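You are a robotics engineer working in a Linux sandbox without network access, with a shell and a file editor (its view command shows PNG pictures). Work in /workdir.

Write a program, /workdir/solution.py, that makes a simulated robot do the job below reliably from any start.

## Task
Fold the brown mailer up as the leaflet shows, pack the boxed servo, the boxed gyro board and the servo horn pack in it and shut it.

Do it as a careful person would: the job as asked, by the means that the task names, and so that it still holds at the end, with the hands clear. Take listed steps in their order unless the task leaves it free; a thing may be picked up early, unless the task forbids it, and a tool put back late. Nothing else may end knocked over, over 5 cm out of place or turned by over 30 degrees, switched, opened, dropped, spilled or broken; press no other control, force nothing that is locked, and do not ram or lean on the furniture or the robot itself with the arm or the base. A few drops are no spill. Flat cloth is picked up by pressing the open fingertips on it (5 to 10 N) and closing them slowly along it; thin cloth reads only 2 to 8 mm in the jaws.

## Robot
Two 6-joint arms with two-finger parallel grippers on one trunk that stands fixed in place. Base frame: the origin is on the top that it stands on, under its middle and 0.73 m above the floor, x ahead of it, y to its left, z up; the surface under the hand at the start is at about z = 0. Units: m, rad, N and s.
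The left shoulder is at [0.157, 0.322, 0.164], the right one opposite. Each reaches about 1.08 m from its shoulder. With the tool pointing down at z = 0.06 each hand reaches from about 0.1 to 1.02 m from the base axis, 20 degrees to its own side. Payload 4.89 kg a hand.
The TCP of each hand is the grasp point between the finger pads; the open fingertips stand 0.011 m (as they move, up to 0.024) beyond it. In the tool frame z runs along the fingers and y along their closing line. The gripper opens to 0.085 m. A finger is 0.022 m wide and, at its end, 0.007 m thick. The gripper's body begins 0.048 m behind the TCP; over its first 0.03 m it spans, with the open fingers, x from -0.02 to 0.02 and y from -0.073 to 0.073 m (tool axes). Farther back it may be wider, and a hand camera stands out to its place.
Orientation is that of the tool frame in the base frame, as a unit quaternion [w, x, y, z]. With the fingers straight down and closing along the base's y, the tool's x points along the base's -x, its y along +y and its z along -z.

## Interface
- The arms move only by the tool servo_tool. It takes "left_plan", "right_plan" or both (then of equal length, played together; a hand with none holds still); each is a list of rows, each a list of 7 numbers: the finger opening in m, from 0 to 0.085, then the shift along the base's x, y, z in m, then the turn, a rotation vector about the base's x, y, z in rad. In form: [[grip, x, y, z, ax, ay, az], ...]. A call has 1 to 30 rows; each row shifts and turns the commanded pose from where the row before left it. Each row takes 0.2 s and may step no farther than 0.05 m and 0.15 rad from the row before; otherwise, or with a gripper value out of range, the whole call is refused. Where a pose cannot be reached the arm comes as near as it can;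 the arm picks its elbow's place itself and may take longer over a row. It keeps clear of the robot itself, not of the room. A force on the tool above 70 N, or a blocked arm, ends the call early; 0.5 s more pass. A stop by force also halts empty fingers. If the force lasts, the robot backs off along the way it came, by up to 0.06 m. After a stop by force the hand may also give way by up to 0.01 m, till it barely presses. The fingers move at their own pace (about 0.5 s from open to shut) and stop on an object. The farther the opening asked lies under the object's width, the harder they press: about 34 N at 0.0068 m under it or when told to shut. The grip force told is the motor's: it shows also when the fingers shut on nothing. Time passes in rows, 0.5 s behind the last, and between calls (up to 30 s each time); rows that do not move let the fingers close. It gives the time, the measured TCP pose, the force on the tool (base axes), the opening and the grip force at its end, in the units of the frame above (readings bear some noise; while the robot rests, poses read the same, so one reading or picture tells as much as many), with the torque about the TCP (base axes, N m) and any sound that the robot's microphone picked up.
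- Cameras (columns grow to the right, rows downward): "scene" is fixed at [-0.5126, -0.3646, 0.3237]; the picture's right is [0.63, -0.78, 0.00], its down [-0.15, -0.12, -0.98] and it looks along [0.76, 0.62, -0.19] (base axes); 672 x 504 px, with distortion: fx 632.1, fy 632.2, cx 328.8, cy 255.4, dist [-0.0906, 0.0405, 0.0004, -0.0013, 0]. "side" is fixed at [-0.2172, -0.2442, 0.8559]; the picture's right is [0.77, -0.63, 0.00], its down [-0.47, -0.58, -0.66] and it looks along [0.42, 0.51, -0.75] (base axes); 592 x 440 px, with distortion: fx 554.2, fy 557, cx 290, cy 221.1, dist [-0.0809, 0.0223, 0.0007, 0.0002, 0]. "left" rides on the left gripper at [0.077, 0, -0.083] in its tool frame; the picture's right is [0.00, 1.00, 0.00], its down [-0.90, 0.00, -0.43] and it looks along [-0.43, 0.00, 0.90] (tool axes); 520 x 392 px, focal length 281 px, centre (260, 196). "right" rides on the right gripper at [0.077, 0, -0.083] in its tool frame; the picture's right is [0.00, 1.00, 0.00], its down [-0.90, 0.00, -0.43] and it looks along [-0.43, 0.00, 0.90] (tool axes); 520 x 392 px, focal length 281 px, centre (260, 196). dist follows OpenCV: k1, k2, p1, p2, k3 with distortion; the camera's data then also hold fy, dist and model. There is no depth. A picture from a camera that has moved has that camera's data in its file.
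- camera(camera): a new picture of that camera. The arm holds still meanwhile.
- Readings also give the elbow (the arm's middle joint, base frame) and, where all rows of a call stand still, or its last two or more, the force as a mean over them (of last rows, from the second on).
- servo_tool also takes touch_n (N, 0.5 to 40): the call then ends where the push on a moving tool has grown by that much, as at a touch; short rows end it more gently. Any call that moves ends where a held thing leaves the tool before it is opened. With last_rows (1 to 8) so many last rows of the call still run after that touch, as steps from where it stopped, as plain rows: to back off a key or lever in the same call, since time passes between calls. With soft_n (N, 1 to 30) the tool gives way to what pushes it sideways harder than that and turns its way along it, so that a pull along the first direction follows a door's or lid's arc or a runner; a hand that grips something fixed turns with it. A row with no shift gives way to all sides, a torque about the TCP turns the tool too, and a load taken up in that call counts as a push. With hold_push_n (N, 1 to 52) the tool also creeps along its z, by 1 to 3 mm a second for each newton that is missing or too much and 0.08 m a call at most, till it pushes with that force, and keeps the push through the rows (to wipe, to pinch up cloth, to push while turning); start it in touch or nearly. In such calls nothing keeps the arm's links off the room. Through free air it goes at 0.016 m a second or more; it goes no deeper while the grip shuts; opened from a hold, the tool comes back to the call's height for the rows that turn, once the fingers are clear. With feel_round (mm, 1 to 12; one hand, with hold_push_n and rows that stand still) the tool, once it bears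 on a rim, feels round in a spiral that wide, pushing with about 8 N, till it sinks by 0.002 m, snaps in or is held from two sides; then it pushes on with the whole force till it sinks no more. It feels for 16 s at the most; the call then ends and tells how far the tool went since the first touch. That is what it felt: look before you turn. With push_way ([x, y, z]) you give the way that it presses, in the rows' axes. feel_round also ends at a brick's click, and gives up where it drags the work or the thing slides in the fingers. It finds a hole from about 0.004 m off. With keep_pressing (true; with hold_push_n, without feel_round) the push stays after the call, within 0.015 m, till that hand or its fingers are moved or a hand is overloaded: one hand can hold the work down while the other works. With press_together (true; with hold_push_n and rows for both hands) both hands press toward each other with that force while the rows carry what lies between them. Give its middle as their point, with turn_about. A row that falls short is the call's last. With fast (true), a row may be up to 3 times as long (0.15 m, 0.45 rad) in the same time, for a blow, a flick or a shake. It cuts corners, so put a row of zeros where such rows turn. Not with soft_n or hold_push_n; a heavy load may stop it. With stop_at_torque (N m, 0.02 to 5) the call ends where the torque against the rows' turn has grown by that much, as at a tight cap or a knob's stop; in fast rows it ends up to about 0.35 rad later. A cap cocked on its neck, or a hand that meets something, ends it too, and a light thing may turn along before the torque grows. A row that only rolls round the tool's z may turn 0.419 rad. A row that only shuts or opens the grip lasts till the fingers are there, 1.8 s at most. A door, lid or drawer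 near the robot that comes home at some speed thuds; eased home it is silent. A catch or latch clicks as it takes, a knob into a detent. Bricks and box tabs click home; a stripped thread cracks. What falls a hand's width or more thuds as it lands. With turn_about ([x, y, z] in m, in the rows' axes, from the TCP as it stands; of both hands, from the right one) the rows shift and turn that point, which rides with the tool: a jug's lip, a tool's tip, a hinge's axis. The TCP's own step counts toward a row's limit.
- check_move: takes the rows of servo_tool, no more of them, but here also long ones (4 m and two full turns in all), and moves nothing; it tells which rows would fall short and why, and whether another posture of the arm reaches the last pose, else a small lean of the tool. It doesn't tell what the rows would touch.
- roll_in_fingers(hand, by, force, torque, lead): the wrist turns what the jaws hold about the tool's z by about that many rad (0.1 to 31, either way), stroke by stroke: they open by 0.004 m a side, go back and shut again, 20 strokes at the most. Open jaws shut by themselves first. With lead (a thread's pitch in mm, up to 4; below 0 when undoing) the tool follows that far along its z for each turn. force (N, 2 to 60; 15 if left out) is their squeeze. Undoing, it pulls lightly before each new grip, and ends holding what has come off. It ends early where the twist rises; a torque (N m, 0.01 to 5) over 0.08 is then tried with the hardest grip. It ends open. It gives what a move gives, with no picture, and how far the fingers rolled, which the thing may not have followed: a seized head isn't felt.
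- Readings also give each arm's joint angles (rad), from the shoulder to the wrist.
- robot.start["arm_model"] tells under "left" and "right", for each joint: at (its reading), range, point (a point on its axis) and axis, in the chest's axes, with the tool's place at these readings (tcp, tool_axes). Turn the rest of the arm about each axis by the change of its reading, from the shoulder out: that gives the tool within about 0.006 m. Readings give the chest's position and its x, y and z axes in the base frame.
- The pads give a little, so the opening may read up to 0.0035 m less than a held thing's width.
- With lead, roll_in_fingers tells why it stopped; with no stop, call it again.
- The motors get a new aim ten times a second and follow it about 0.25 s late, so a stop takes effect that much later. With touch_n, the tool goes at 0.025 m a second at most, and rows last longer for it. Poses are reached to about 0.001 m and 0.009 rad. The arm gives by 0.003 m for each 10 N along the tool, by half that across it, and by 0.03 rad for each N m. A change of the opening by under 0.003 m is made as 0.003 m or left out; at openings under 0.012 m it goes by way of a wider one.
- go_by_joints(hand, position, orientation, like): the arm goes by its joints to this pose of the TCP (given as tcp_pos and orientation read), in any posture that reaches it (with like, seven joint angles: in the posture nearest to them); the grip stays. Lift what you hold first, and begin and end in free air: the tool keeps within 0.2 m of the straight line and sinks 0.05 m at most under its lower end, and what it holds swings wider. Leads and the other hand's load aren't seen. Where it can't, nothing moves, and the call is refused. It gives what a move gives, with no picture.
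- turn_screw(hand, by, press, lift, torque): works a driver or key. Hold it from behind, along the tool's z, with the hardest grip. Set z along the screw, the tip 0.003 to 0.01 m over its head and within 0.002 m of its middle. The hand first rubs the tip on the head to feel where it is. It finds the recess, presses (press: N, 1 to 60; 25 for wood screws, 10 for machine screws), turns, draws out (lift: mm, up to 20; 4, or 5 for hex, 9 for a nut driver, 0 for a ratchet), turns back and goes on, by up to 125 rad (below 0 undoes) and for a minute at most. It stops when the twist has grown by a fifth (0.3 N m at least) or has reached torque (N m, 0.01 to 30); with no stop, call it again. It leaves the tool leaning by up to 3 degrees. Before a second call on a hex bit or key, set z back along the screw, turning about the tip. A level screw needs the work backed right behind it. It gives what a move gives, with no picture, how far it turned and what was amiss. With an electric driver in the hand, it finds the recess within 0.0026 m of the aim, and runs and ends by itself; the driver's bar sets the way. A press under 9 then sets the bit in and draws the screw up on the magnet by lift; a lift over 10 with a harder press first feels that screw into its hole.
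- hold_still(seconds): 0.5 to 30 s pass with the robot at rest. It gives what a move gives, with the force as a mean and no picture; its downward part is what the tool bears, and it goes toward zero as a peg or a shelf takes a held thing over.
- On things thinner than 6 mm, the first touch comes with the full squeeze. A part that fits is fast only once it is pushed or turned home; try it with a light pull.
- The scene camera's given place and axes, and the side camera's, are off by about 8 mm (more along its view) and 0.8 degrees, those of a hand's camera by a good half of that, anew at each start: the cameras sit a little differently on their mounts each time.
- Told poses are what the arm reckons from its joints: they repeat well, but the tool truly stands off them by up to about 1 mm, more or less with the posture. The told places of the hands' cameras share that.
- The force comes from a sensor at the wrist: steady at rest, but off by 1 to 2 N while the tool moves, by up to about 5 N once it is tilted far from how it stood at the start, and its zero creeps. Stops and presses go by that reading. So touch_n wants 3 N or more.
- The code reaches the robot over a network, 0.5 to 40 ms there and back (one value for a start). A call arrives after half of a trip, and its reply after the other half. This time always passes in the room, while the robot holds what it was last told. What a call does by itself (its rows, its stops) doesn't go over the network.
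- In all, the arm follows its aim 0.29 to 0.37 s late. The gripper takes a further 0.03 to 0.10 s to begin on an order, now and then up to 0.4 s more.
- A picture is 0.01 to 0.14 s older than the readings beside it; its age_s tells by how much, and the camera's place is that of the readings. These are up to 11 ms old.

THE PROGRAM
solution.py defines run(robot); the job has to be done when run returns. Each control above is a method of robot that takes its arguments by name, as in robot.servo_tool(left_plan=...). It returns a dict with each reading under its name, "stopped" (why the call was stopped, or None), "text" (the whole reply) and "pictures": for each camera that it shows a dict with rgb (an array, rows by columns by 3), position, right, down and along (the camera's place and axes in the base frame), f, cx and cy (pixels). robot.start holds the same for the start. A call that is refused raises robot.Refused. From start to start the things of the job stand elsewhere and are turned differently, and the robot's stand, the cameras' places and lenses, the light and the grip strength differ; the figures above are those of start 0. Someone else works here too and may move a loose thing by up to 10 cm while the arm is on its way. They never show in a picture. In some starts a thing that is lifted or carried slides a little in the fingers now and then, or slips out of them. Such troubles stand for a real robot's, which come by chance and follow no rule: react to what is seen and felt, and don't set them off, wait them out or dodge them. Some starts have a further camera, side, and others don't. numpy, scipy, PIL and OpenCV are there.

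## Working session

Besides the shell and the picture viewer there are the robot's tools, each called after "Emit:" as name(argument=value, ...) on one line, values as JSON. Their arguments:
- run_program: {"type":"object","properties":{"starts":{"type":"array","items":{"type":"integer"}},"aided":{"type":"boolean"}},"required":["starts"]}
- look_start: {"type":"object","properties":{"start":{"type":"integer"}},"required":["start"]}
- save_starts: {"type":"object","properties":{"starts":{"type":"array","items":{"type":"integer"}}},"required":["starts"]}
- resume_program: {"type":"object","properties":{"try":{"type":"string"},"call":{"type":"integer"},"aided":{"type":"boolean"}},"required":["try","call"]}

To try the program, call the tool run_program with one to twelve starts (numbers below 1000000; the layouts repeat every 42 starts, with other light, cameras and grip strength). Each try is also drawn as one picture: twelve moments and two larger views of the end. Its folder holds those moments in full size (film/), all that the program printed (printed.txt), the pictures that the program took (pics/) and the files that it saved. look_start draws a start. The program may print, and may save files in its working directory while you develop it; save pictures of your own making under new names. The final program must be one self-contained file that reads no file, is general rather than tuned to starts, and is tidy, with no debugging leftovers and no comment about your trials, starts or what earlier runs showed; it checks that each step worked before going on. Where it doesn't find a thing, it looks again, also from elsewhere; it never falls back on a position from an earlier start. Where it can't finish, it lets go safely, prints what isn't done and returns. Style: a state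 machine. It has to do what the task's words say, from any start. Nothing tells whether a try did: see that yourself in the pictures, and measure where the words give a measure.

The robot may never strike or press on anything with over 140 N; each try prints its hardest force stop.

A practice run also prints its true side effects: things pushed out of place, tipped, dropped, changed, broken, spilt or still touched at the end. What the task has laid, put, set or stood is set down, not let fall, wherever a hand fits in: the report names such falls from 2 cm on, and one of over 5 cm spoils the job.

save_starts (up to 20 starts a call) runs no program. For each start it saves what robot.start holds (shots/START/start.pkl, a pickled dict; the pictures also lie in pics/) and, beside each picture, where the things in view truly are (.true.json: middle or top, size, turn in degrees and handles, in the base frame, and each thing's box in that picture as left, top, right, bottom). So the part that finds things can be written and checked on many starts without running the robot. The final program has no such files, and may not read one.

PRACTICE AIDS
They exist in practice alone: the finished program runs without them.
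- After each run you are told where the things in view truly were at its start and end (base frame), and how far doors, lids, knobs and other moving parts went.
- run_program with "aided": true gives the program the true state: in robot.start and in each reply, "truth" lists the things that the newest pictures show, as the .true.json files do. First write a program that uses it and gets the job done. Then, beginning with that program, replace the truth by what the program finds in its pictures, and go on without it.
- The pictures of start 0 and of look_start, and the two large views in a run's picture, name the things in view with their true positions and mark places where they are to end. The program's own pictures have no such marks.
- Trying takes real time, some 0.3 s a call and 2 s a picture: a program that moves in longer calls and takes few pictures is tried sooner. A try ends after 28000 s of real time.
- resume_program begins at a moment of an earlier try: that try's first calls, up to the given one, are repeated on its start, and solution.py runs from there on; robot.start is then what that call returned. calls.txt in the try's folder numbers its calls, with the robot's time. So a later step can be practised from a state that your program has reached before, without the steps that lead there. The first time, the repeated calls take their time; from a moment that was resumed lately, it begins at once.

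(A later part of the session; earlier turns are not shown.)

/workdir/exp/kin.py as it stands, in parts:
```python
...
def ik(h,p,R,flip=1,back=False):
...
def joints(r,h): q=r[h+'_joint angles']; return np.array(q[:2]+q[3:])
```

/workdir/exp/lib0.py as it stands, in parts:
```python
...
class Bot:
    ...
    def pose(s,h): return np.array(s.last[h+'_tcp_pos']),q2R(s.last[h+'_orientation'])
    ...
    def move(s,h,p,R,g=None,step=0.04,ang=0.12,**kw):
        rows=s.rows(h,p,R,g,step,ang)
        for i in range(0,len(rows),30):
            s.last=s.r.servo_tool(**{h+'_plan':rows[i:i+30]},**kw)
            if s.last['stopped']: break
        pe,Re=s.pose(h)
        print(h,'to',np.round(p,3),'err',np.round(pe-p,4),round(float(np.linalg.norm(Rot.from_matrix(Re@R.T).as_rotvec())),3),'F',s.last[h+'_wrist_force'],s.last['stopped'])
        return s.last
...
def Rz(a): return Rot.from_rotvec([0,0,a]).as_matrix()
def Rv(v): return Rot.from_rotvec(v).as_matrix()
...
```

Emit:
run_program(starts=[23])

```text
start 23: the program ran to its end; ended at 7 s after 15 calls; force stops 0; side effects: none; picture: runs/013_start23/film.png
truly, at the start (base frame, m): brown mailer middle [0.271, -0.088, 0.002], turned 123.0 degrees; boxed servo middle [0.241, -0.355, 0.01], turned -131.0 degrees; brown mailer inside top [0.267, -0.09, 0.003], turned 123.0 degrees; boxed gyro board middle [0.056, 0.094, 0.009], turned 40.0 degrees; servo horn pack middle [0.261, 0.208, 0.009], turned -30.0 degrees; brown mailer front wall middle [0.344, -0.04, 0.002], turned to 0.0 degrees (shut 90.0, open 0.0); brown mailer left front ear middle [0.406, -0.137, 0.002], turned to -0.0 degrees (shut 90.0, open 0.0); brown mailer right front ear middle [0.28, 0.055, 0.002], turned to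 -0.0 degrees (shut 90.0, open 0.0); brown mailer left inner wall middle [0.377, -0.251, 0.002], turned to 0.0 degrees (shut 90.0, open 0.0); brown mailer left wall top middle [0.358, -0.222, 0.002], turned to 0.0 degrees (shut 90.0, open 0.0)
truly, at the end (base frame, m): brown mailer middle [0.271, -0.088, 0.002], turned 123.0 degrees; boxed servo middle [0.241, -0.355, 0.01], turned -131.0 degrees; brown mailer inside top [0.267, -0.09, 0.003], turned 123.0 degrees; boxed gyro board middle [0.056, 0.094, 0.009], turned 40.0 degrees; servo horn pack middle [0.261, 0.208, 0.009], turned -30.0 degrees; brown mailer front wall middle [0.344, -0.04, 0.002], turned to 0.0 degrees (shut 90.0, open 0.0); brown mailer left front ear middle [0.406, -0.137, 0.002], turned to -0.0 degrees (shut 90.0, open 0.0); brown mailer left outer wall middle [0.339, -0.193, 0.002], turned to -0.0 degrees (shut 90.0, open 0.0); brown mailer left wall top middle [0.358, -0.222, 0.002], turned to 0.0 degrees (shut 90.0, open 0.0); brown mailer back wall middle [0.197, -0.137, 0.002], turned to -0.0 degrees (shut 90.0, open 0.0); brown mailer left back ear middle [0.261, -0.232, 0.002], turned to 0.0 degrees (shut 90.0, open 0.0); brown mailer left inner wall middle [0.377, -0.251, 0.002], turned to 0.0 degrees (shut 90.0, open 0.0); brown mailer right front ear middle [0.28, 0.055, 0.002], turned to -0.0 degrees (shut 90.0, open 0.0); brown mailer right outer wall middle [0.202, 0.016, 0.002], turned to -0.0 degrees (shut 90.0, open 0.0); brown mailer right back ear middle [0.135, -0.04, 0.002], turned to 0.0 degrees (shut 90.0, open 0.0); brown mailer right wall top middle [0.183, 0.045, 0.002], turned to 0.0 degrees (shut 90.0, open 0.0)
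truly, parts that move: brown mailer front wall turns from 90 (shut) to 0 (open) degrees: 0 at the start, 0 to 0 on the way, 0 at the end; brown mailer left front ear turns from 90 (shut) to 0 (open) degrees: -0 at the start, -0 to -0 on the way, -0 at the end; brown mailer right front ear turns from 90 (shut) to 0 (open) degrees: -0 at the start, -0 to -0 on the way, -0 at the end; brown mailer left inner wall turns from 90 (shut) to 0 (open) degrees: 0 at the start, 0 to 0 on the way, 0 at the end; brown mailer left wall top turns from 90 (shut) to 0 (open) degrees: 0 at the start, 0 to 0 on the way, 0 at the end; brown mailer left outer wall turns from 90 (shut) to 0 (open) degrees: -0 at the start, -0 to -0 on the way, -0 at the end; brown mailer back wall turns from 90 (shut) to 0 (open) degrees: -0 at the start, -0 to -0 on the way, -0 at the end; brown mailer left back ear turns from 90 (shut) to 0 (open) degrees: 0 at the start, 0 to 0 on the way, 0 at the end
left to [0.5  0.5  0.25] err [-0.001   0.0009 -0.0003] 0.005 F [-0.2, -0.4, 0.0] None
right to [ 0.32 -0.1   0.15] err [-0.0006 -0.0007 -0.0001] 0.007 F [0.1, -0.3, -0.2] None
[0.078 0.075 0.046] every row is in reach
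[ 0.187 -0.244  0.096] every row is in reach
[ 0.157 -0.195  0.119] every row is in reach
[-0.043 -0.023  0.117] right hand would fall short: row 1 (row 1: the arm would meet the robot's body; short by 0.065 m and 0.0 rad; no clear posture reaches the last pose from here; it does with the tool turned by [0.367, -0.367, 0.0] rad about the base axes)
[ 0.032 -0.006  0.075] right hand would fall short: row 1 (row 1: the arm would meet the robot's body; short by 0.061 m and 0.0 rad; no clear posture reaches the last pose from here)
[ 0.063 -0.333  0.093] right hand would fall short: row 1 (row 1: the arm would meet the robot's body; short by 0.144 m and 0.0 rad; no clear posture reaches the last pose from here)
[ 0.001 -0.269  0.155] right hand would fall short: row 1 (row 1: the arm would meet the robot's body; short by 0.062 m and 0.0 rad; no clear posture reaches the last pose from here; it does with the tool turned by [-0.262, 0.0, 0.0] rad about the base axes)
[ 0.02  -0.157  0.197] every row is in reach
[ 0.19  -0.038  0.117] every row is in reach
[ 0.019 -0.32   0.195] right hand would fall short: row 1 (row 1: the arm would meet the robot's body; short by 0.108 m and 0.0 rad; no clear posture reaches the last pose from here; it does with the tool turned by [0.0, -0.524, 0.0] rad about the base axes)
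[ 0.079 -0.342  0.132] right hand would fall short: row 1 (row 1: the arm would meet the robot's body; short by 0.128 m and 0.0 rad; no clear posture reaches the last pose from here)
[ 0.144 -0.093  0.185] every row is in reach
dict_keys(['stopped', 'text', 'every row is in reach', 'pictures'])
right hand would fall short: row 7, 8, 9 (row 7: the arm would meet the robot's body; short by 0.007 m and 0.0 rad; another posture of the arm reaches the last pose)
8.265129327774048
```

```bash
cd /workdir; cat > exp/e6.py <<'E'
def run(robot):
    b=Bot(robot); rng=np.random.default_rng(1); out=[]
    t0=time.time()
    def down(yaw,tilt=0,az=0): return Rv(tilt*np.array([np.cos(az),np.sin(az),0]))@Rz(yaw)@np.diag([-1.,1,-1])
    def ok(h,p,R):
        p0,R0=b.pose(h); rv=Rot.from_matrix(R@R0.T).as_rotvec(); q0=joints(b.last,h)
        for s in np.linspace(0,1,12):
            q=ik(h,p0+s*(p-p0),Rv(s*rv)@R0)
            if q is None: return True
            if abs(q[5]-q0[5])>2 or abs(q[5])>3 or abs(np.sin(q[4]))<0.3: return False
            q0=q
        return True
    def probe(h,p,R):
        if not ok(h,p,R): return 0
        p0,R0=b.pose(h); rv=Rot.from_matrix(R@R0.T).as_rotvec()
        r=robot.check_move(**{h+'_plan':[[b.grip[h],*map(float,p-p0),*map(float,rv)]]})
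        out.append(dict(h=h,p0=p0,R0=R0,p=p,R=R,text=r['text'],ql=joints(b.last,'left'),qr=joints(b.last,'right'),grip=dict(b.grip)))
        return 1
    rnd=lambda m: down(rng.uniform(-2.5,2.5),rng.uniform(0,m),rng.uniform(0,6.28))
    b.move('left',np.array([0.55,0.65,0.25]),down(0),0.0); b.move('right',np.array([0.35,-0.12,0.15]),down(0.6),0.0)
    n=0
    while n<250: n+=probe('right',np.array([rng.uniform(-0.08,0.08),rng.uniform(-0.12,0.25),rng.uniform(0.02,0.3)]),rnd(0.7))
    n=0
    while n<150: n+=probe('right',np.array([rng.uniform(0.0,0.2),rng.uniform(-0.45,-0.25),rng.uniform(0.02,0.2)]),rnd(0.8))
    n=0
    while n<100: n+=probe('right',np.array([rng.uniform(0.0,0.2),rng.uniform(0.3,0.5),rng.uniform(0.02,0.2)]),rnd(0.7))
    for k,(yaw,tilt,az,g) in enumerate([(0,0,0,0.0),(-1.5,0,0,0.085),(0.0,0.6,0,0.0),(-1.57,0.6,1.57,0.0)]):
        b.move('right',np.array([0.4,-0.3,0.15]),down(0.6 if k%2 else 2.0),g)
        b.move('left',np.array([0.35,0.05,0.08]),down(yaw,-tilt,az),g)
        n=0
        while n<130: n+=probe('right',np.array([0.35,0.05,0.08])+np.array([rng.uniform(-0.1,0.1),rng.uniform(-0.05,0.08),rng.uniform(-0.05,0.2)]),rnd(0.7))
    pickle.dump(out,open('probes.pkl','wb'))
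    print(time.time()-t0,len(out))
E
cat exp/lib0.py exp/kin.py exp/e6.py > solution.py
```

```text
(no output)
```

Emit:
run_program(starts=[23], aided=true)

```text
start 23: the program ran to its end; ended at 71 s after 1030 calls; force stops 0; side effects: none; picture: runs/014_start23/film.png
truly, at the start (base frame, m): brown mailer middle [0.271, -0.088, 0.002], turned 123.0 degrees; boxed servo middle [0.241, -0.355, 0.01], turned -131.0 degrees; brown mailer inside top [0.267, -0.09, 0.003], turned 123.0 degrees; boxed gyro board middle [0.056, 0.094, 0.009], turned 40.0 degrees; servo horn pack middle [0.261, 0.208, 0.009], turned -30.0 degrees; brown mailer front wall middle [0.344, -0.04, 0.002], turned to 0.0 degrees (shut 90.0, open 0.0); brown mailer left front ear middle [0.406, -0.137, 0.002], turned to -0.0 degrees (shut 90.0, open 0.0); brown mailer right front ear middle [0.28, 0.055, 0.002], turned to -0.0 degrees (shut 90.0, open 0.0); brown mailer left inner wall middle [0.377, -0.251, 0.002], turned to 0.0 degrees (shut 90.0, open 0.0); brown mailer left wall top middle [0.358, -0.222, 0.002], turned to 0.0 degrees (shut 90.0, open 0.0)
truly, at the end (base frame, m): brown mailer middle [0.271, -0.088, 0.002], turned 123.0 degrees; boxed servo middle [0.241, -0.355, 0.01], turned -131.0 degrees; brown mailer inside top [0.267, -0.09, 0.003], turned 123.0 degrees; boxed gyro board middle [0.056, 0.094, 0.009], turned 40.0 degrees; servo horn pack middle [0.261, 0.208, 0.009], turned -30.0 degrees; brown mailer right front ear middle [0.28, 0.055, 0.002], turned to -0.0 degrees (shut 90.0, open 0.0); brown mailer front wall middle [0.344, -0.04, 0.002], turned to 0.0 degrees (shut 90.0, open 0.0); brown mailer left inner wall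 middle [0.377, -0.251, 0.002], turned to 0.0 degrees (shut 90.0, open 0.0); brown mailer right outer wall middle [0.202, 0.016, 0.002], turned to -0.0 degrees (shut 90.0, open 0.0); brown mailer left wall top middle [0.358, -0.222, 0.002], turned to 0.0 degrees (shut 90.0, open 0.0); brown mailer right wall top middle [0.183, 0.045, 0.002], turned to 0.0 degrees (shut 90.0, open 0.0); brown mailer left outer wall middle [0.339, -0.193, 0.002], turned to -0.0 degrees (shut 90.0, open 0.0); brown mailer right inner wall middle [0.164, 0.074, 0.002], turned to 0.0 degrees (shut 90.0, open 0.0); brown mailer left front ear middle [0.406, -0.137, 0.002], turned to -0.0 degrees (shut 90.0, open 0.0); brown mailer left back ear middle [0.261, -0.232, 0.002], turned to 0.0 degrees (shut 90.0, open 0.0); brown mailer right back ear middle [0.135, -0.04, 0.002], turned to 0.0 degrees (shut 90.0, open 0.0)
truly, parts that move: brown mailer front wall turns from 90 (shut) to 0 (open) degrees: 0 at the start, 0 to 0 on the way, 0 at the end; brown mailer left front ear turns from 90 (shut) to 0 (open) degrees: -0 at the start, -0 to -0 on the way, -0 at the end; brown mailer right front ear turns from 90 (shut) to 0 (open) degrees: -0 at the start, -0 to -0 on the way, -0 at the end; brown mailer left inner wall turns from 90 (shut) to 0 (open) degrees: 0 at the start, 0 to 0 on the way, 0 at the end; brown mailer left wall top turns from 90 (shut) to 0 (open) degrees: 0 at the start, 0 to 0 on the way, 0 at the end; brown mailer left outer wall turns from 90 (shut) to 0 (open) degrees: -0 at the start, -0 to -0 on the way, -0 at the end; brown mailer left back ear turns from 90 (shut) to 0 (open) degrees: 0 at the start, 0 to 0 on the way, 0 at the end; brown mailer back wall turns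 from 90 (shut) to 0 (open) degrees: -0 at the start, -0 to -0 on the way, -0 at the end
left to [0.55 0.65 0.25] err [ 0.0003  0.0011 -0.0005] 0.004 F [0.2, -0.2, 0.2] None
right to [ 0.35 -0.12  0.15] err [-0.0009  0.0006 -0.0008] 0.005 F [0.3, -0.3, 0.3] None
right to [ 0.4  -0.3   0.15] err [-0.0003 -0.0004  0.0012] 0.005 F [-0.4, -0.5, 0.1] None
left to [0.35 0.05 0.08] err [-0.0004  0.0008  0.    ] 0.004 F [-0.1, 0.3, -0.1] None
right to [ 0.4  -0.3   0.15] err [ 0.0001  0.0005 -0.0005] 0.003 F [0.2, -0.2, 0.1] None
left to [0.35 0.05 0.08] err [-0.0001 -0.0003 -0.0004] 0.005 F [-0.1, 0.1, 0.1] None
right to [ 0.4  -0.3   0.15] err [0.0002 0.0005 0.0001] 0.006 F [0.4, -0.5, -0.2] None
left to [0.35 0.05 0.08] err [-0.0001 -0.0007 -0.0003] 0.004 F [-1.0, 0.5, -0.4] None
right to [ 0.4  -0.3   0.15] err [ 0.0002  0.0004 -0.0003] 0.007 F [-0.5, -0.1, -0.1] None
left to [0.35 0.05 0.08] err [-0.0002 -0.0005 -0.0002] 0.004 F [0.8, 0.4, -1.0] None
249.7080683708191 1020
```

```bash
cd /workdir; ls; ls runs; ls exp; cat exp/lib0.py; cat exp/kin.py; cat common.py
```

```text
common.py
exp
pics
runs
shots
solution.py
start0
v
004_start0
005_start23
006_start23
007_start23
008_start23
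009_start23
010_start23
011_start23
012_start23
013_start23
014_start23
e1.py
e2.py
e3.py
e4.py
e5.py
e6.py
kin.py
lib0.py
import numpy as np, cv2, pickle
from scipy.spatial.transform import Rotation as Rot
def q2R(q): return Rot.from_quat([q[1],q[2],q[3],q[0]]).as_matrix()
def R2q(R):
    q=Rot.from_matrix(R).as_quat(); return [float(q[3]),float(q[0]),float(q[1]),float(q[2])]
def unit(v): v=np.asarray(v,float); return v/np.linalg.norm(v)
def frame(z,y):
    z=unit(z); y=np.asarray(y,float); y=unit(y-z*(y@z)); return np.column_stack([np.cross(y,z),y,z])
CAM_P=np.array([0.077,0,-0.083]); CAM_R=np.column_stack([[0,1,0],unit([-0.9026,0,-0.4305]),unit([-0.4305,0,0.9026])])
class Bot:
    def __init__(s,robot):
        s.r=robot; s.last=robot.start; s.grip={'left':0.085,'right':0.085}
    def pose(s,h): return np.array(s.last[h+'_tcp_pos']),q2R(s.last[h+'_orientation'])
    def rows(s,h,p,R,g=None,step=0.04,ang=0.12):
        p0,R0=s.pose(h); d=np.array(p)-p0; rv=Rot.from_matrix(R@R0.T).as_rotvec()
        n=int(max(1,np.ceil(np.linalg.norm(d)/step),np.ceil(np.linalg.norm(rv)/ang)))
        if g is not None: s.grip[h]=g
        return [[s.grip[h],*map(float,d/n),*map(float,rv/n)] for _ in range(n)]
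    def move(s,h,p,R,g=None,step=0.04,ang=0.12,**kw):
        rows=s.rows(h,p,R,g,step,ang)
        for i in range(0,len(rows),30):
            s.last=s.r.servo_tool(**{h+'_plan':rows[i:i+30]},**kw)
            if s.last['stopped']: break
        pe,Re=s.pose(h)
        print(h,'to',np.round(p,3),'err',np.round(pe-p,4),round(float(np.linalg.norm(Rot.from_matrix(Re@R.T).as_rotvec())),3),'F',s.last[h+'_wrist_force'],s.last['stopped'])
        return s.last
    def look(s,h,cam,target,right):
        a=unit(np.array(target)-cam); r=np.array(right,float); r=unit(r-a*(a@r)); C=np.column_stack([r,np.cross(a,r),a])
        R=C@CAM_R.T; s.move(h,np.array(cam)-R@CAM_P,R)
        return s.r.camera(camera=h)
import time
def Rz(a): return Rot.from_rotvec([0,0,a]).as_matrix()
def Rv(v): return Rot.from_rotvec(v).as_matrix()
D=np.pi/180
TIP=0.024
def tr(res):
    t=res['truth']; t=t['things'] if isinstance(t,dict) else t
    return {x['name'].replace('brown mailer ',''):x for x in t}
def show(b,cam='side',tag=''):
    r=b.r.camera(camera=cam); t=tr(r); m=t.get('brown mailer')
    print('  TRUTH',tag,(m['centre'],m['yaw'],m['tilt']) if m else None,{k:v['now'] for k,v in t.items() if 'now' in v and abs(v['now'])>0.6 and 'switch' not in k})
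    return t
def path(b,h,poses,g=None,**kw):
    p0,R0=b.pose(h); rows=[]
    if g is not None: b.grip[h]=g
    for p,R in poses:
        d=p-p0; rv=Rot.from_matrix(R@R0.T).as_rotvec()
        n=int(max(1,np.ceil(np.linalg.norm(d)/0.045),np.ceil(np.linalg.norm(rv)/0.14)))
        rows+=[[b.grip[h],*map(float,d/n),*map(float,rv/n)]]*n; p0,R0=p,R
    for i in range(0,len(rows),30):
        b.last=b.r.servo_tool(**{h+'_plan':rows[i:i+30]},**kw)
        if b.last['stopped']: break
    pe,Re=b.pose(h)
    print(h,'path err',np.round(pe-p0,4),round(float(np.linalg.norm(Rot.from_matrix(Re@R0.T).as_rotvec())),3),'F',b.last[h+'_wrist_force'],b.last['stopped'],extra(b.last))
def extra(r):
    return [l for l in r['text'].split('\n') if not l.startswith(('t:','left_','right_','chest','left joints','right joints'))]
def rel(b,h,steps,g=None,**kw):
    if g is not None: b.grip[h]=g
    rows=[[b.grip[h],*map(float,d),*map(float,r)] for d,r in steps]
    b.last=b.r.servo_tool(**{h+'_plan':rows},**kw); return b.last
Z3=np.zeros(3)
BASE=np.array([0.06,-0.42,0.164]); MIR=np.diag([1.,-1,1]); UP=np.array([0,0,1.])
QLO=np.array([-2.967,-1.658,0.035,-1.152,-2.967,-3.054]); QHI=np.array([2.967,1.955,2.862,4.765,2.967,3.054])
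def ik(h,p,R,flip=1,back=False):
    if h=='left': p=MIR@p; R=MIR@R@MIR
    z=R[:,2]; w=p-0.242*z-BASE; rho=np.hypot(w[0],w[1])
    if rho<0.1345: return None
    q0=np.arctan2(w[1],w[0])-(np.pi-np.arcsin(0.134/rho) if back else np.arcsin(0.134/rho)); q0=(q0+np.pi)%(2*np.pi)-np.pi
    er=np.array([np.cos(q0),np.sin(q0),0]); el=np.array([-er[1],er[0],0])
    q5=flip*np.arccos(np.clip(z@el,-1,1)); v=-np.cross(el,z)/np.sin(q5)
    phi=np.arctan2(-v[2],v@er); a=w-0.1*v; r,hh=a@er,a[2]
    c=(r*r+hh*hh-0.425**2-0.392**2)/(2*0.425*0.392)
    if abs(c)>1: return None
    q3=np.arccos(c); q1=np.arctan2(r,hh)-np.arctan2(0.392*np.sin(q3),0.425+0.392*c)
    q4=(q1+q3-phi+1.335)%(2*np.pi)-1.335
    q6=np.arctan2(np.cross(-v,R[:,0])@z,-v@R[:,0])
    return np.array([q0,q1,q3,q4,q5,q6])
def fk(h,q):
    er=np.array([np.cos(q[0]),np.sin(q[0]),0]); el=np.array([-er[1],er[0],0])
    u=lambda a: np.sin(a)*er+np.cos(a)*UP
    e=BASE+0.425*u(q[1]); w1=e+0.392*u(q[1]+q[2]); v=u(q[1]+q[2]-q[3]+np.pi/2)
    wc=w1+0.134*el+0.1*v; z=np.cos(q[4])*el-np.sin(q[4])*np.cross(v,el); x=-np.cos(q[5])*v-np.sin(q[5])*np.cross(z,v)
    R=np.column_stack([x,np.cross(z,x),z]); p=wc+0.242*z
    pts=dict(el=el,e=e,w1=w1,v=v,wc=wc,base=BASE)
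    if h=='left': p=MIR@p; R=MIR@R@MIR; pts={k:MIR@a for k,a in pts.items()}
    return p,R,pts
def joints(r,h): q=r[h+'_joint angles']; return np.array(q[:2]+q[3:])
import json,pickle,glob,numpy as np
def truth(i):
    th={}
    for f in glob.glob(f'/workdir/shots/{i}/pics/*.true.json'):
        for t in json.load(open(f))['things']: th[t['name']]=t
    return th
def start(i): return pickle.load(open(f'/workdir/shots/{i}/start.pkl','rb'))
import cv2
def loadpic(path):
    p=json.load(open(path[:-4]+'.json')); p['rgb']=cv2.imread(path)[:,:,::-1].copy(); return p
def project(p,P):
    P=np.asarray(P,float); d=P-np.array(p['position'])
    z=d@np.array(p['along']); x=d@np.array(p['right'])/z; y=d@np.array(p['down'])/z
    if 'dist' in p:
        k1,k2,p1,p2,k3=p['dist']; r2=x*x+y*y; k=1+k1*r2+k2*r2*r2+k3*r2**3
        x,y=x*k+2*p1*x*y+p2*(r2+2*x*x), y*k+p1*(r2+2*y*y)+2*p2*x*y
    return np.stack([p['cx']+p['f']*x,p['cy']+p.get('fy',p['f'])*y],-1),z
def ortho(p,c,yaw,xr,yr,res,z=0.003):
    xs=np.arange(xr[0],xr[1],res); ys=np.arange(yr[1],yr[0],-res); X,Y=np.meshgrid(xs,ys)
    P=np.stack([c[0]+np.cos(yaw)*X-np.sin(yaw)*Y,c[1]+np.sin(yaw)*X+np.cos(yaw)*Y,X*0+z],-1)
    uv,d=project(p,P); uv[d<0.01]=-9
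    return cv2.remap(p['rgb'],uv[...,0].astype(np.float32),uv[...,1].astype(np.float32),cv2.INTER_CUBIC)
HALF=[(0,-108.5),(7,-111.5),(10,-118.5),(90,-118.5),(90,-116.5),(117,-115),(140,-102),(140,-62),(137,-59),(137,-57.5),(156,-57.5),(156,-53.5),(222,-51),(222,51),(156,53.5),(156,57.5),(137,57.5),(137,59),(140,62),(140,102),(116,115),(90,117),(90,119.5),(84,120.5),(100,126),(113,136),(125,150),(135,166),(135,203),(82,222),(82,229),(77,229),(77,265),(75,274),(68,282),(57,285),(0,285)]
OUT=np.array(HALF+[(-x,y) for x,y in HALF[::-1]])/1000
def rot2(a): return np.array([[np.cos(a),-np.sin(a)],[np.sin(a),np.cos(a)]])
```

```bash
cd /workdir; cat exp/e4.py; ls runs/014_start23; cat exp/e6.py
```

```text
def run(robot):
    b=Bot(robot); c=np.array([0.271,-0.088,0]); M=Rz(123*D)
    W=lambda x,y,z: c+M@np.array([x,y,z])/1000
    def rep(tag): 
        p,R=b.pose('right'); print(tag,np.round(M.T@(p+R[:,2]*tip-c)*1000,1),np.round(M.T@b.last['right_wrist_force'],1),np.round(M.T@b.last['right_ft_torque'],2),np.round(M.T@b.last['left_wrist_force'],1),b.last['t'],extra(b.last))
    Rh=frame(M@[-0.4,-0.6,-1],M@[1,0,0]); tip=0.019
    Rf=frame(M@[0,0,-1],M@[1,0,0])
    if Rf[:,0]@M[:,1]<0: Rf=Rf@Rz(np.pi)
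    b.move('left',W(20,25,150)-Rh[:,2]*TIP,Rh,0.0)
    b.move('left',W(20,25,15)-Rh[:,2]*TIP,Rh)
    r=b.move('left',W(20,25,-5)-Rh[:,2]*TIP,Rh,step=0.004,touch_n=6)
    b.last=robot.servo_tool(left_plan=[[0]*7]*6,hold_push_n=25,keep_pressing=True,push_way=[0,0,-1])
    R1=Rz(4*D)@Rf
    b.move('right',W(0,-160,150),R1,0.06)
    b.move('right',W(0,-135,10)-Rf[:,2]*tip,R1)
    r=b.move('right',W(0,-135,-8)-Rf[:,2]*tip,R1,step=0.002,touch_n=4)
    rep('table'); tip=b.pose('right')[0][2]; print(tip)
    way=list(map(float,M[:,1])); kw=dict(hold_push_n=6,push_way=way)
    rel(b,'right',[(Z3,Z3)]*6,**kw); rep('pushed')
    rel(b,'right',[(UP*0.001,-M[:,1]*1.7*D)]*3+[(Z3,Z3)],**kw); rep('A up')
    rel(b,'right',[(Z3,-UP*1*D)]*8+[(Z3,Z3)],**kw); rep('yaw')
    rel(b,'right',[(UP*0.001,M[:,1]*1.7*D)]*6+[(Z3,Z3)],**kw); rep('B up')
    rel(b,'right',[(Z3,UP*1*D)]*8+[(Z3,Z3)],**kw); rep('yaw')
    show(b,'right')
    for k in range(8):
        rel(b,'right',[(UP*0.002,Z3)]*2+[(Z3,Z3)]*2,**kw); rep('up')
    show(b,'right')
    b.move('right',b.pose('right')[0]+M@[0,-0.04,0.0],Rf)
    show(b,'right')
calls.txt
film
film.png
pics
printed.txt
probes.pkl
solution.py
def run(robot):
    b=Bot(robot); rng=np.random.default_rng(1); out=[]
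    t0=time.time()
    def down(yaw,tilt=0,az=0): return Rv(tilt*np.array([np.cos(az),np.sin(az),0]))@Rz(yaw)@np.diag([-1.,1,-1])
    def ok(h,p,R):
        p0,R0=b.pose(h); rv=Rot.from_matrix(R@R0.T).as_rotvec(); q0=joints(b.last,h)
        for s in np.linspace(0,1,12):
            q=ik(h,p0+s*(p-p0),Rv(s*rv)@R0)
            if q is None: return True
            if abs(q[5]-q0[5])>2 or abs(q[5])>3 or abs(np.sin(q[4]))<0.3: return False
            q0=q
        return True
    def probe(h,p,R):
        if not ok(h,p,R): return 0
        p0,R0=b.pose(h); rv=Rot.from_matrix(R@R0.T).as_rotvec()
        r=robot.check_move(**{h+'_plan':[[b.grip[h],*map(float,p-p0),*map(float,rv)]]})
        out.append(dict(h=h,p0=p0,R0=R0,p=p,R=R,text=r['text'],ql=joints(b.last,'left'),qr=joints(b.last,'right'),grip=dict(b.grip)))
        return 1
    rnd=lambda m: down(rng.uniform(-2.5,2.5),rng.uniform(0,m),rng.uniform(0,6.28))
    b.move('left',np.array([0.55,0.65,0.25]),down(0),0.0); b.move('right',np.array([0.35,-0.12,0.15]),down(0.6),0.0)
    n=0
    while n<250: n+=probe('right',np.array([rng.uniform(-0.08,0.08),rng.uniform(-0.12,0.25),rng.uniform(0.02,0.3)]),rnd(0.7))
    n=0
    while n<150: n+=probe('right',np.array([rng.uniform(0.0,0.2),rng.uniform(-0.45,-0.25),rng.uniform(0.02,0.2)]),rnd(0.8))
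    n=0
    while n<100: n+=probe('right',np.array([rng.uniform(0.0,0.2),rng.uniform(0.3,0.5),rng.uniform(0.02,0.2)]),rnd(0.7))
    for k,(yaw,tilt,az,g) in enumerate([(0,0,0,0.0),(-1.5,0,0,0.085),(0.0,0.6,0,0.0),(-1.57,0.6,1.57,0.0)]):
        b.move('right',np.array([0.4,-0.3,0.15]),down(0.6 if k%2 else 2.0),g)
        b.move('left',np.array([0.35,0.05,0.08]),down(yaw,-tilt,az),g)
        n=0
        while n<130: n+=probe('right',np.array([0.35,0.05,0.08])+np.array([rng.uniform(-0.1,0.1),rng.uniform(-0.05,0.08),rng.uniform(-0.05,0.2)]),rnd(0.7))
    pickle.dump(out,open('probes.pkl','wb'))
    print(time.time()-t0,len(out))
```

View /workdir/start0/pics/000_side.png

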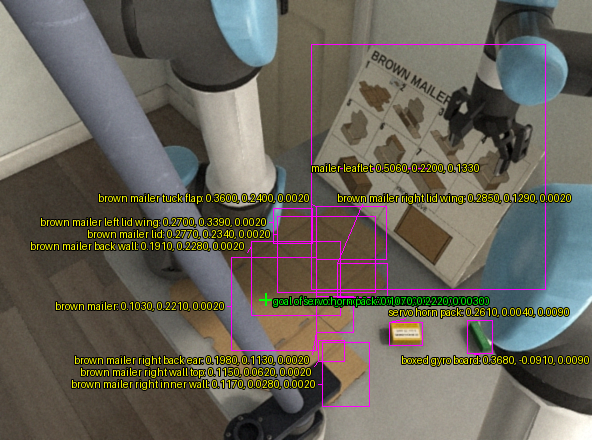

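```bash
cd /workdir; ls -la v | head -60; ls pics | head; python3 -c "
import pickle,collections,re
d=pickle.load(open('runs/014_start23/probes.pkl','rb'))
for i in (0,1,2,260,410,510): print(d[i]['text'])
print(collections.Counter(re.sub(r'[0-9.]+','#',x['text']) for x in d))
"
```

```text
total 18276
drwxr-xr-x 2 agent agent    4096 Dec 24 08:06 .
drwxr-xr-x 8 agent agent    4096 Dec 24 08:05 ..
-rw-r--r-- 1 agent agent 4903032 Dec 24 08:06 A.png
-rw-r--r-- 1 agent agent 2673341 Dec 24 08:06 B.png
-rw-r--r-- 1 agent agent  631110 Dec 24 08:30 a.png
-rw-r--r-- 1 agent agent 4080273 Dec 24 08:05 leaf.png
-rw-r--r-- 1 agent agent 3230259 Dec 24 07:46 scene_all.png
-rw-r--r-- 1 agent agent 3172440 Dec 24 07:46 side_all.png
every row is in reach
every row is in reach
right hand would fall short: row 1 (row 1: the arm would meet the robot's body; short by 0.085 m and 0.349 rad; no clear posture reaches the last pose from here)
right hand would fall short: row 1 (row 1: the arm would meet the robot's body; short by 0.011 m and 0.017 rad; no clear posture reaches the last pose from here; it does with the tool turned by [-0.192, -0.175, 0.035] rad about the base axes)
right hand would fall short: row 1 (row 1: the arm would meet the other arm; short by 0.31 m and 0.733 rad; no clear posture reaches the last pose from here)
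every row is in reach
Counter({'every row is in reach': 342, 'right hand would fall short: row # (row #: the arm would meet the other arm; short by # m and # rad; no clear posture reaches the last pose from here)': 217, "right hand would fall short: row # (row #: the arm would meet the robot's body; short by # m and # rad; no clear posture reaches the last pose from here)": 124, 'right hand would fall short: row # (row #: the arm would meet the other arm; short by # m and # rad; no clear posture reaches the last pose from here; it does with the tool turned by [#, #, #] rad about the base axes)': 50, 'right hand would fall short: row # (row #: the arm would meet the other arm; short by # m and # rad; no clear posture reaches the last pose from here; it does with the tool turned by [#, -#, #] rad about the base axes)': 33, "right hand would fall short: row # (row #: the arm would meet the robot's body; short by # m and # rad; no clear posture reaches the last pose from here; it does with the tool turned by [-#, #, -#] rad about the base axes)": 31, "right hand would fall short: row # (row #: the arm would meet the robot's body; short by # m and # rad; no clear posture reaches the last pose from here; it does with the tool turned by [-#, #, #] rad about the base axes)": 31, 'right hand would fall short: row # (row #: the arm would meet the other arm; short by # m and # rad; no clear posture reaches the last pose from here; it does with the tool turned by [#, #, -#] rad about the base axes)': 31, 'right hand would fall short: row # (row #: the arm would meet the other arm; short by # m and # rad; no clear posture reaches the last pose from here; it does with the tool turned by [-#, #, #] rad about the base axes)': 27, 'right hand would fall short: row # (row #: the arm would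 meet the other arm; short by # m and # rad; no clear posture reaches the last pose from here; it does with the tool turned by [-#, #, -#] rad about the base axes)': 26, "right hand would fall short: row # (row #: the arm would meet the robot's body; short by # m and # rad; no clear posture reaches the last pose from here; it does with the tool turned by [-#, -#, #] rad about the base axes)": 22, "right hand would fall short: row # (row #: the arm would meet the robot's body; short by # m and # rad; no clear posture reaches the last pose from here; it does with the tool turned by [-#, -#, -#] rad about the base axes)": 18, 'right hand would fall short: row # (row #: the arm would meet the other arm; short by # m and # rad; no clear posture reaches the last pose from here; it does with the tool turned by [#, -#, -#] rad about the base axes)': 16, "right hand would fall short: row # (row #: the arm would meet the robot's body; short by # m and # rad; another posture of the arm reaches the last pose)": 11, "right hand would fall short: row # (row #: the arm would meet the robot's body; short by # m and # rad; no clear posture reaches the last pose from here; it does with the tool turned by [#, #, #] rad about the base axes)": 8, "right hand would fall short: row # (row #: the arm would meet the robot's body; short by # m and # rad; no clear posture reaches the last pose from here; it does with the tool turned by [#, -#, #] rad about the base axes)": 8, 'right hand would fall short: row # (row #: the arm would meet the other arm; short by # m and # rad; another posture of the arm reaches the last pose)': 8, "right hand would fall short: row # (row #: the arm would meet the robot's body; short by # m and # rad; no clear posture reaches the last pose from here; it does with the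 tool turned by [#, -#, -#] rad about the base axes)": 6, "right hand would fall short: row # (row #: the arm would meet the robot's body; short by # m and # rad; no clear posture reaches the last pose from here; it does with the tool turned by [#, #, -#] rad about the base axes)": 5, 'right hand would fall short: row # (row #: the arm would meet the other arm; short by # m and # rad; no clear posture reaches the last pose from here; it does with the tool turned by [-#, -#, #] rad about the base axes)': 4, "right hand would fall short: row # (row #: the arm can't take that pose from this posture; short by # m and # rad; no clear posture reaches the last pose from here)": 1, 'right hand would fall short: row # (row #: the arm would meet the other arm; short by # m and # rad; no clear posture reaches the last pose from here; it does with the tool turned by [-#, -#, -#] rad about the base axes)': 1})
```

```bash
cd /workdir; python3 -c "
import cv2
for n in ('leaf','A','B'):
    a=cv2.imread(f'v/{n}.png'); print(a.shape); s=1400/max(a.shape[:2]); cv2.imwrite(f'v/{n}_s.jpg',cv2.resize(a,None,fx=s,fy=s,interpolation=cv2.INTER_AREA))
"
```

```text
(1794, 1872, 3)
(1650, 1878, 3)
(850, 1878, 3)
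```

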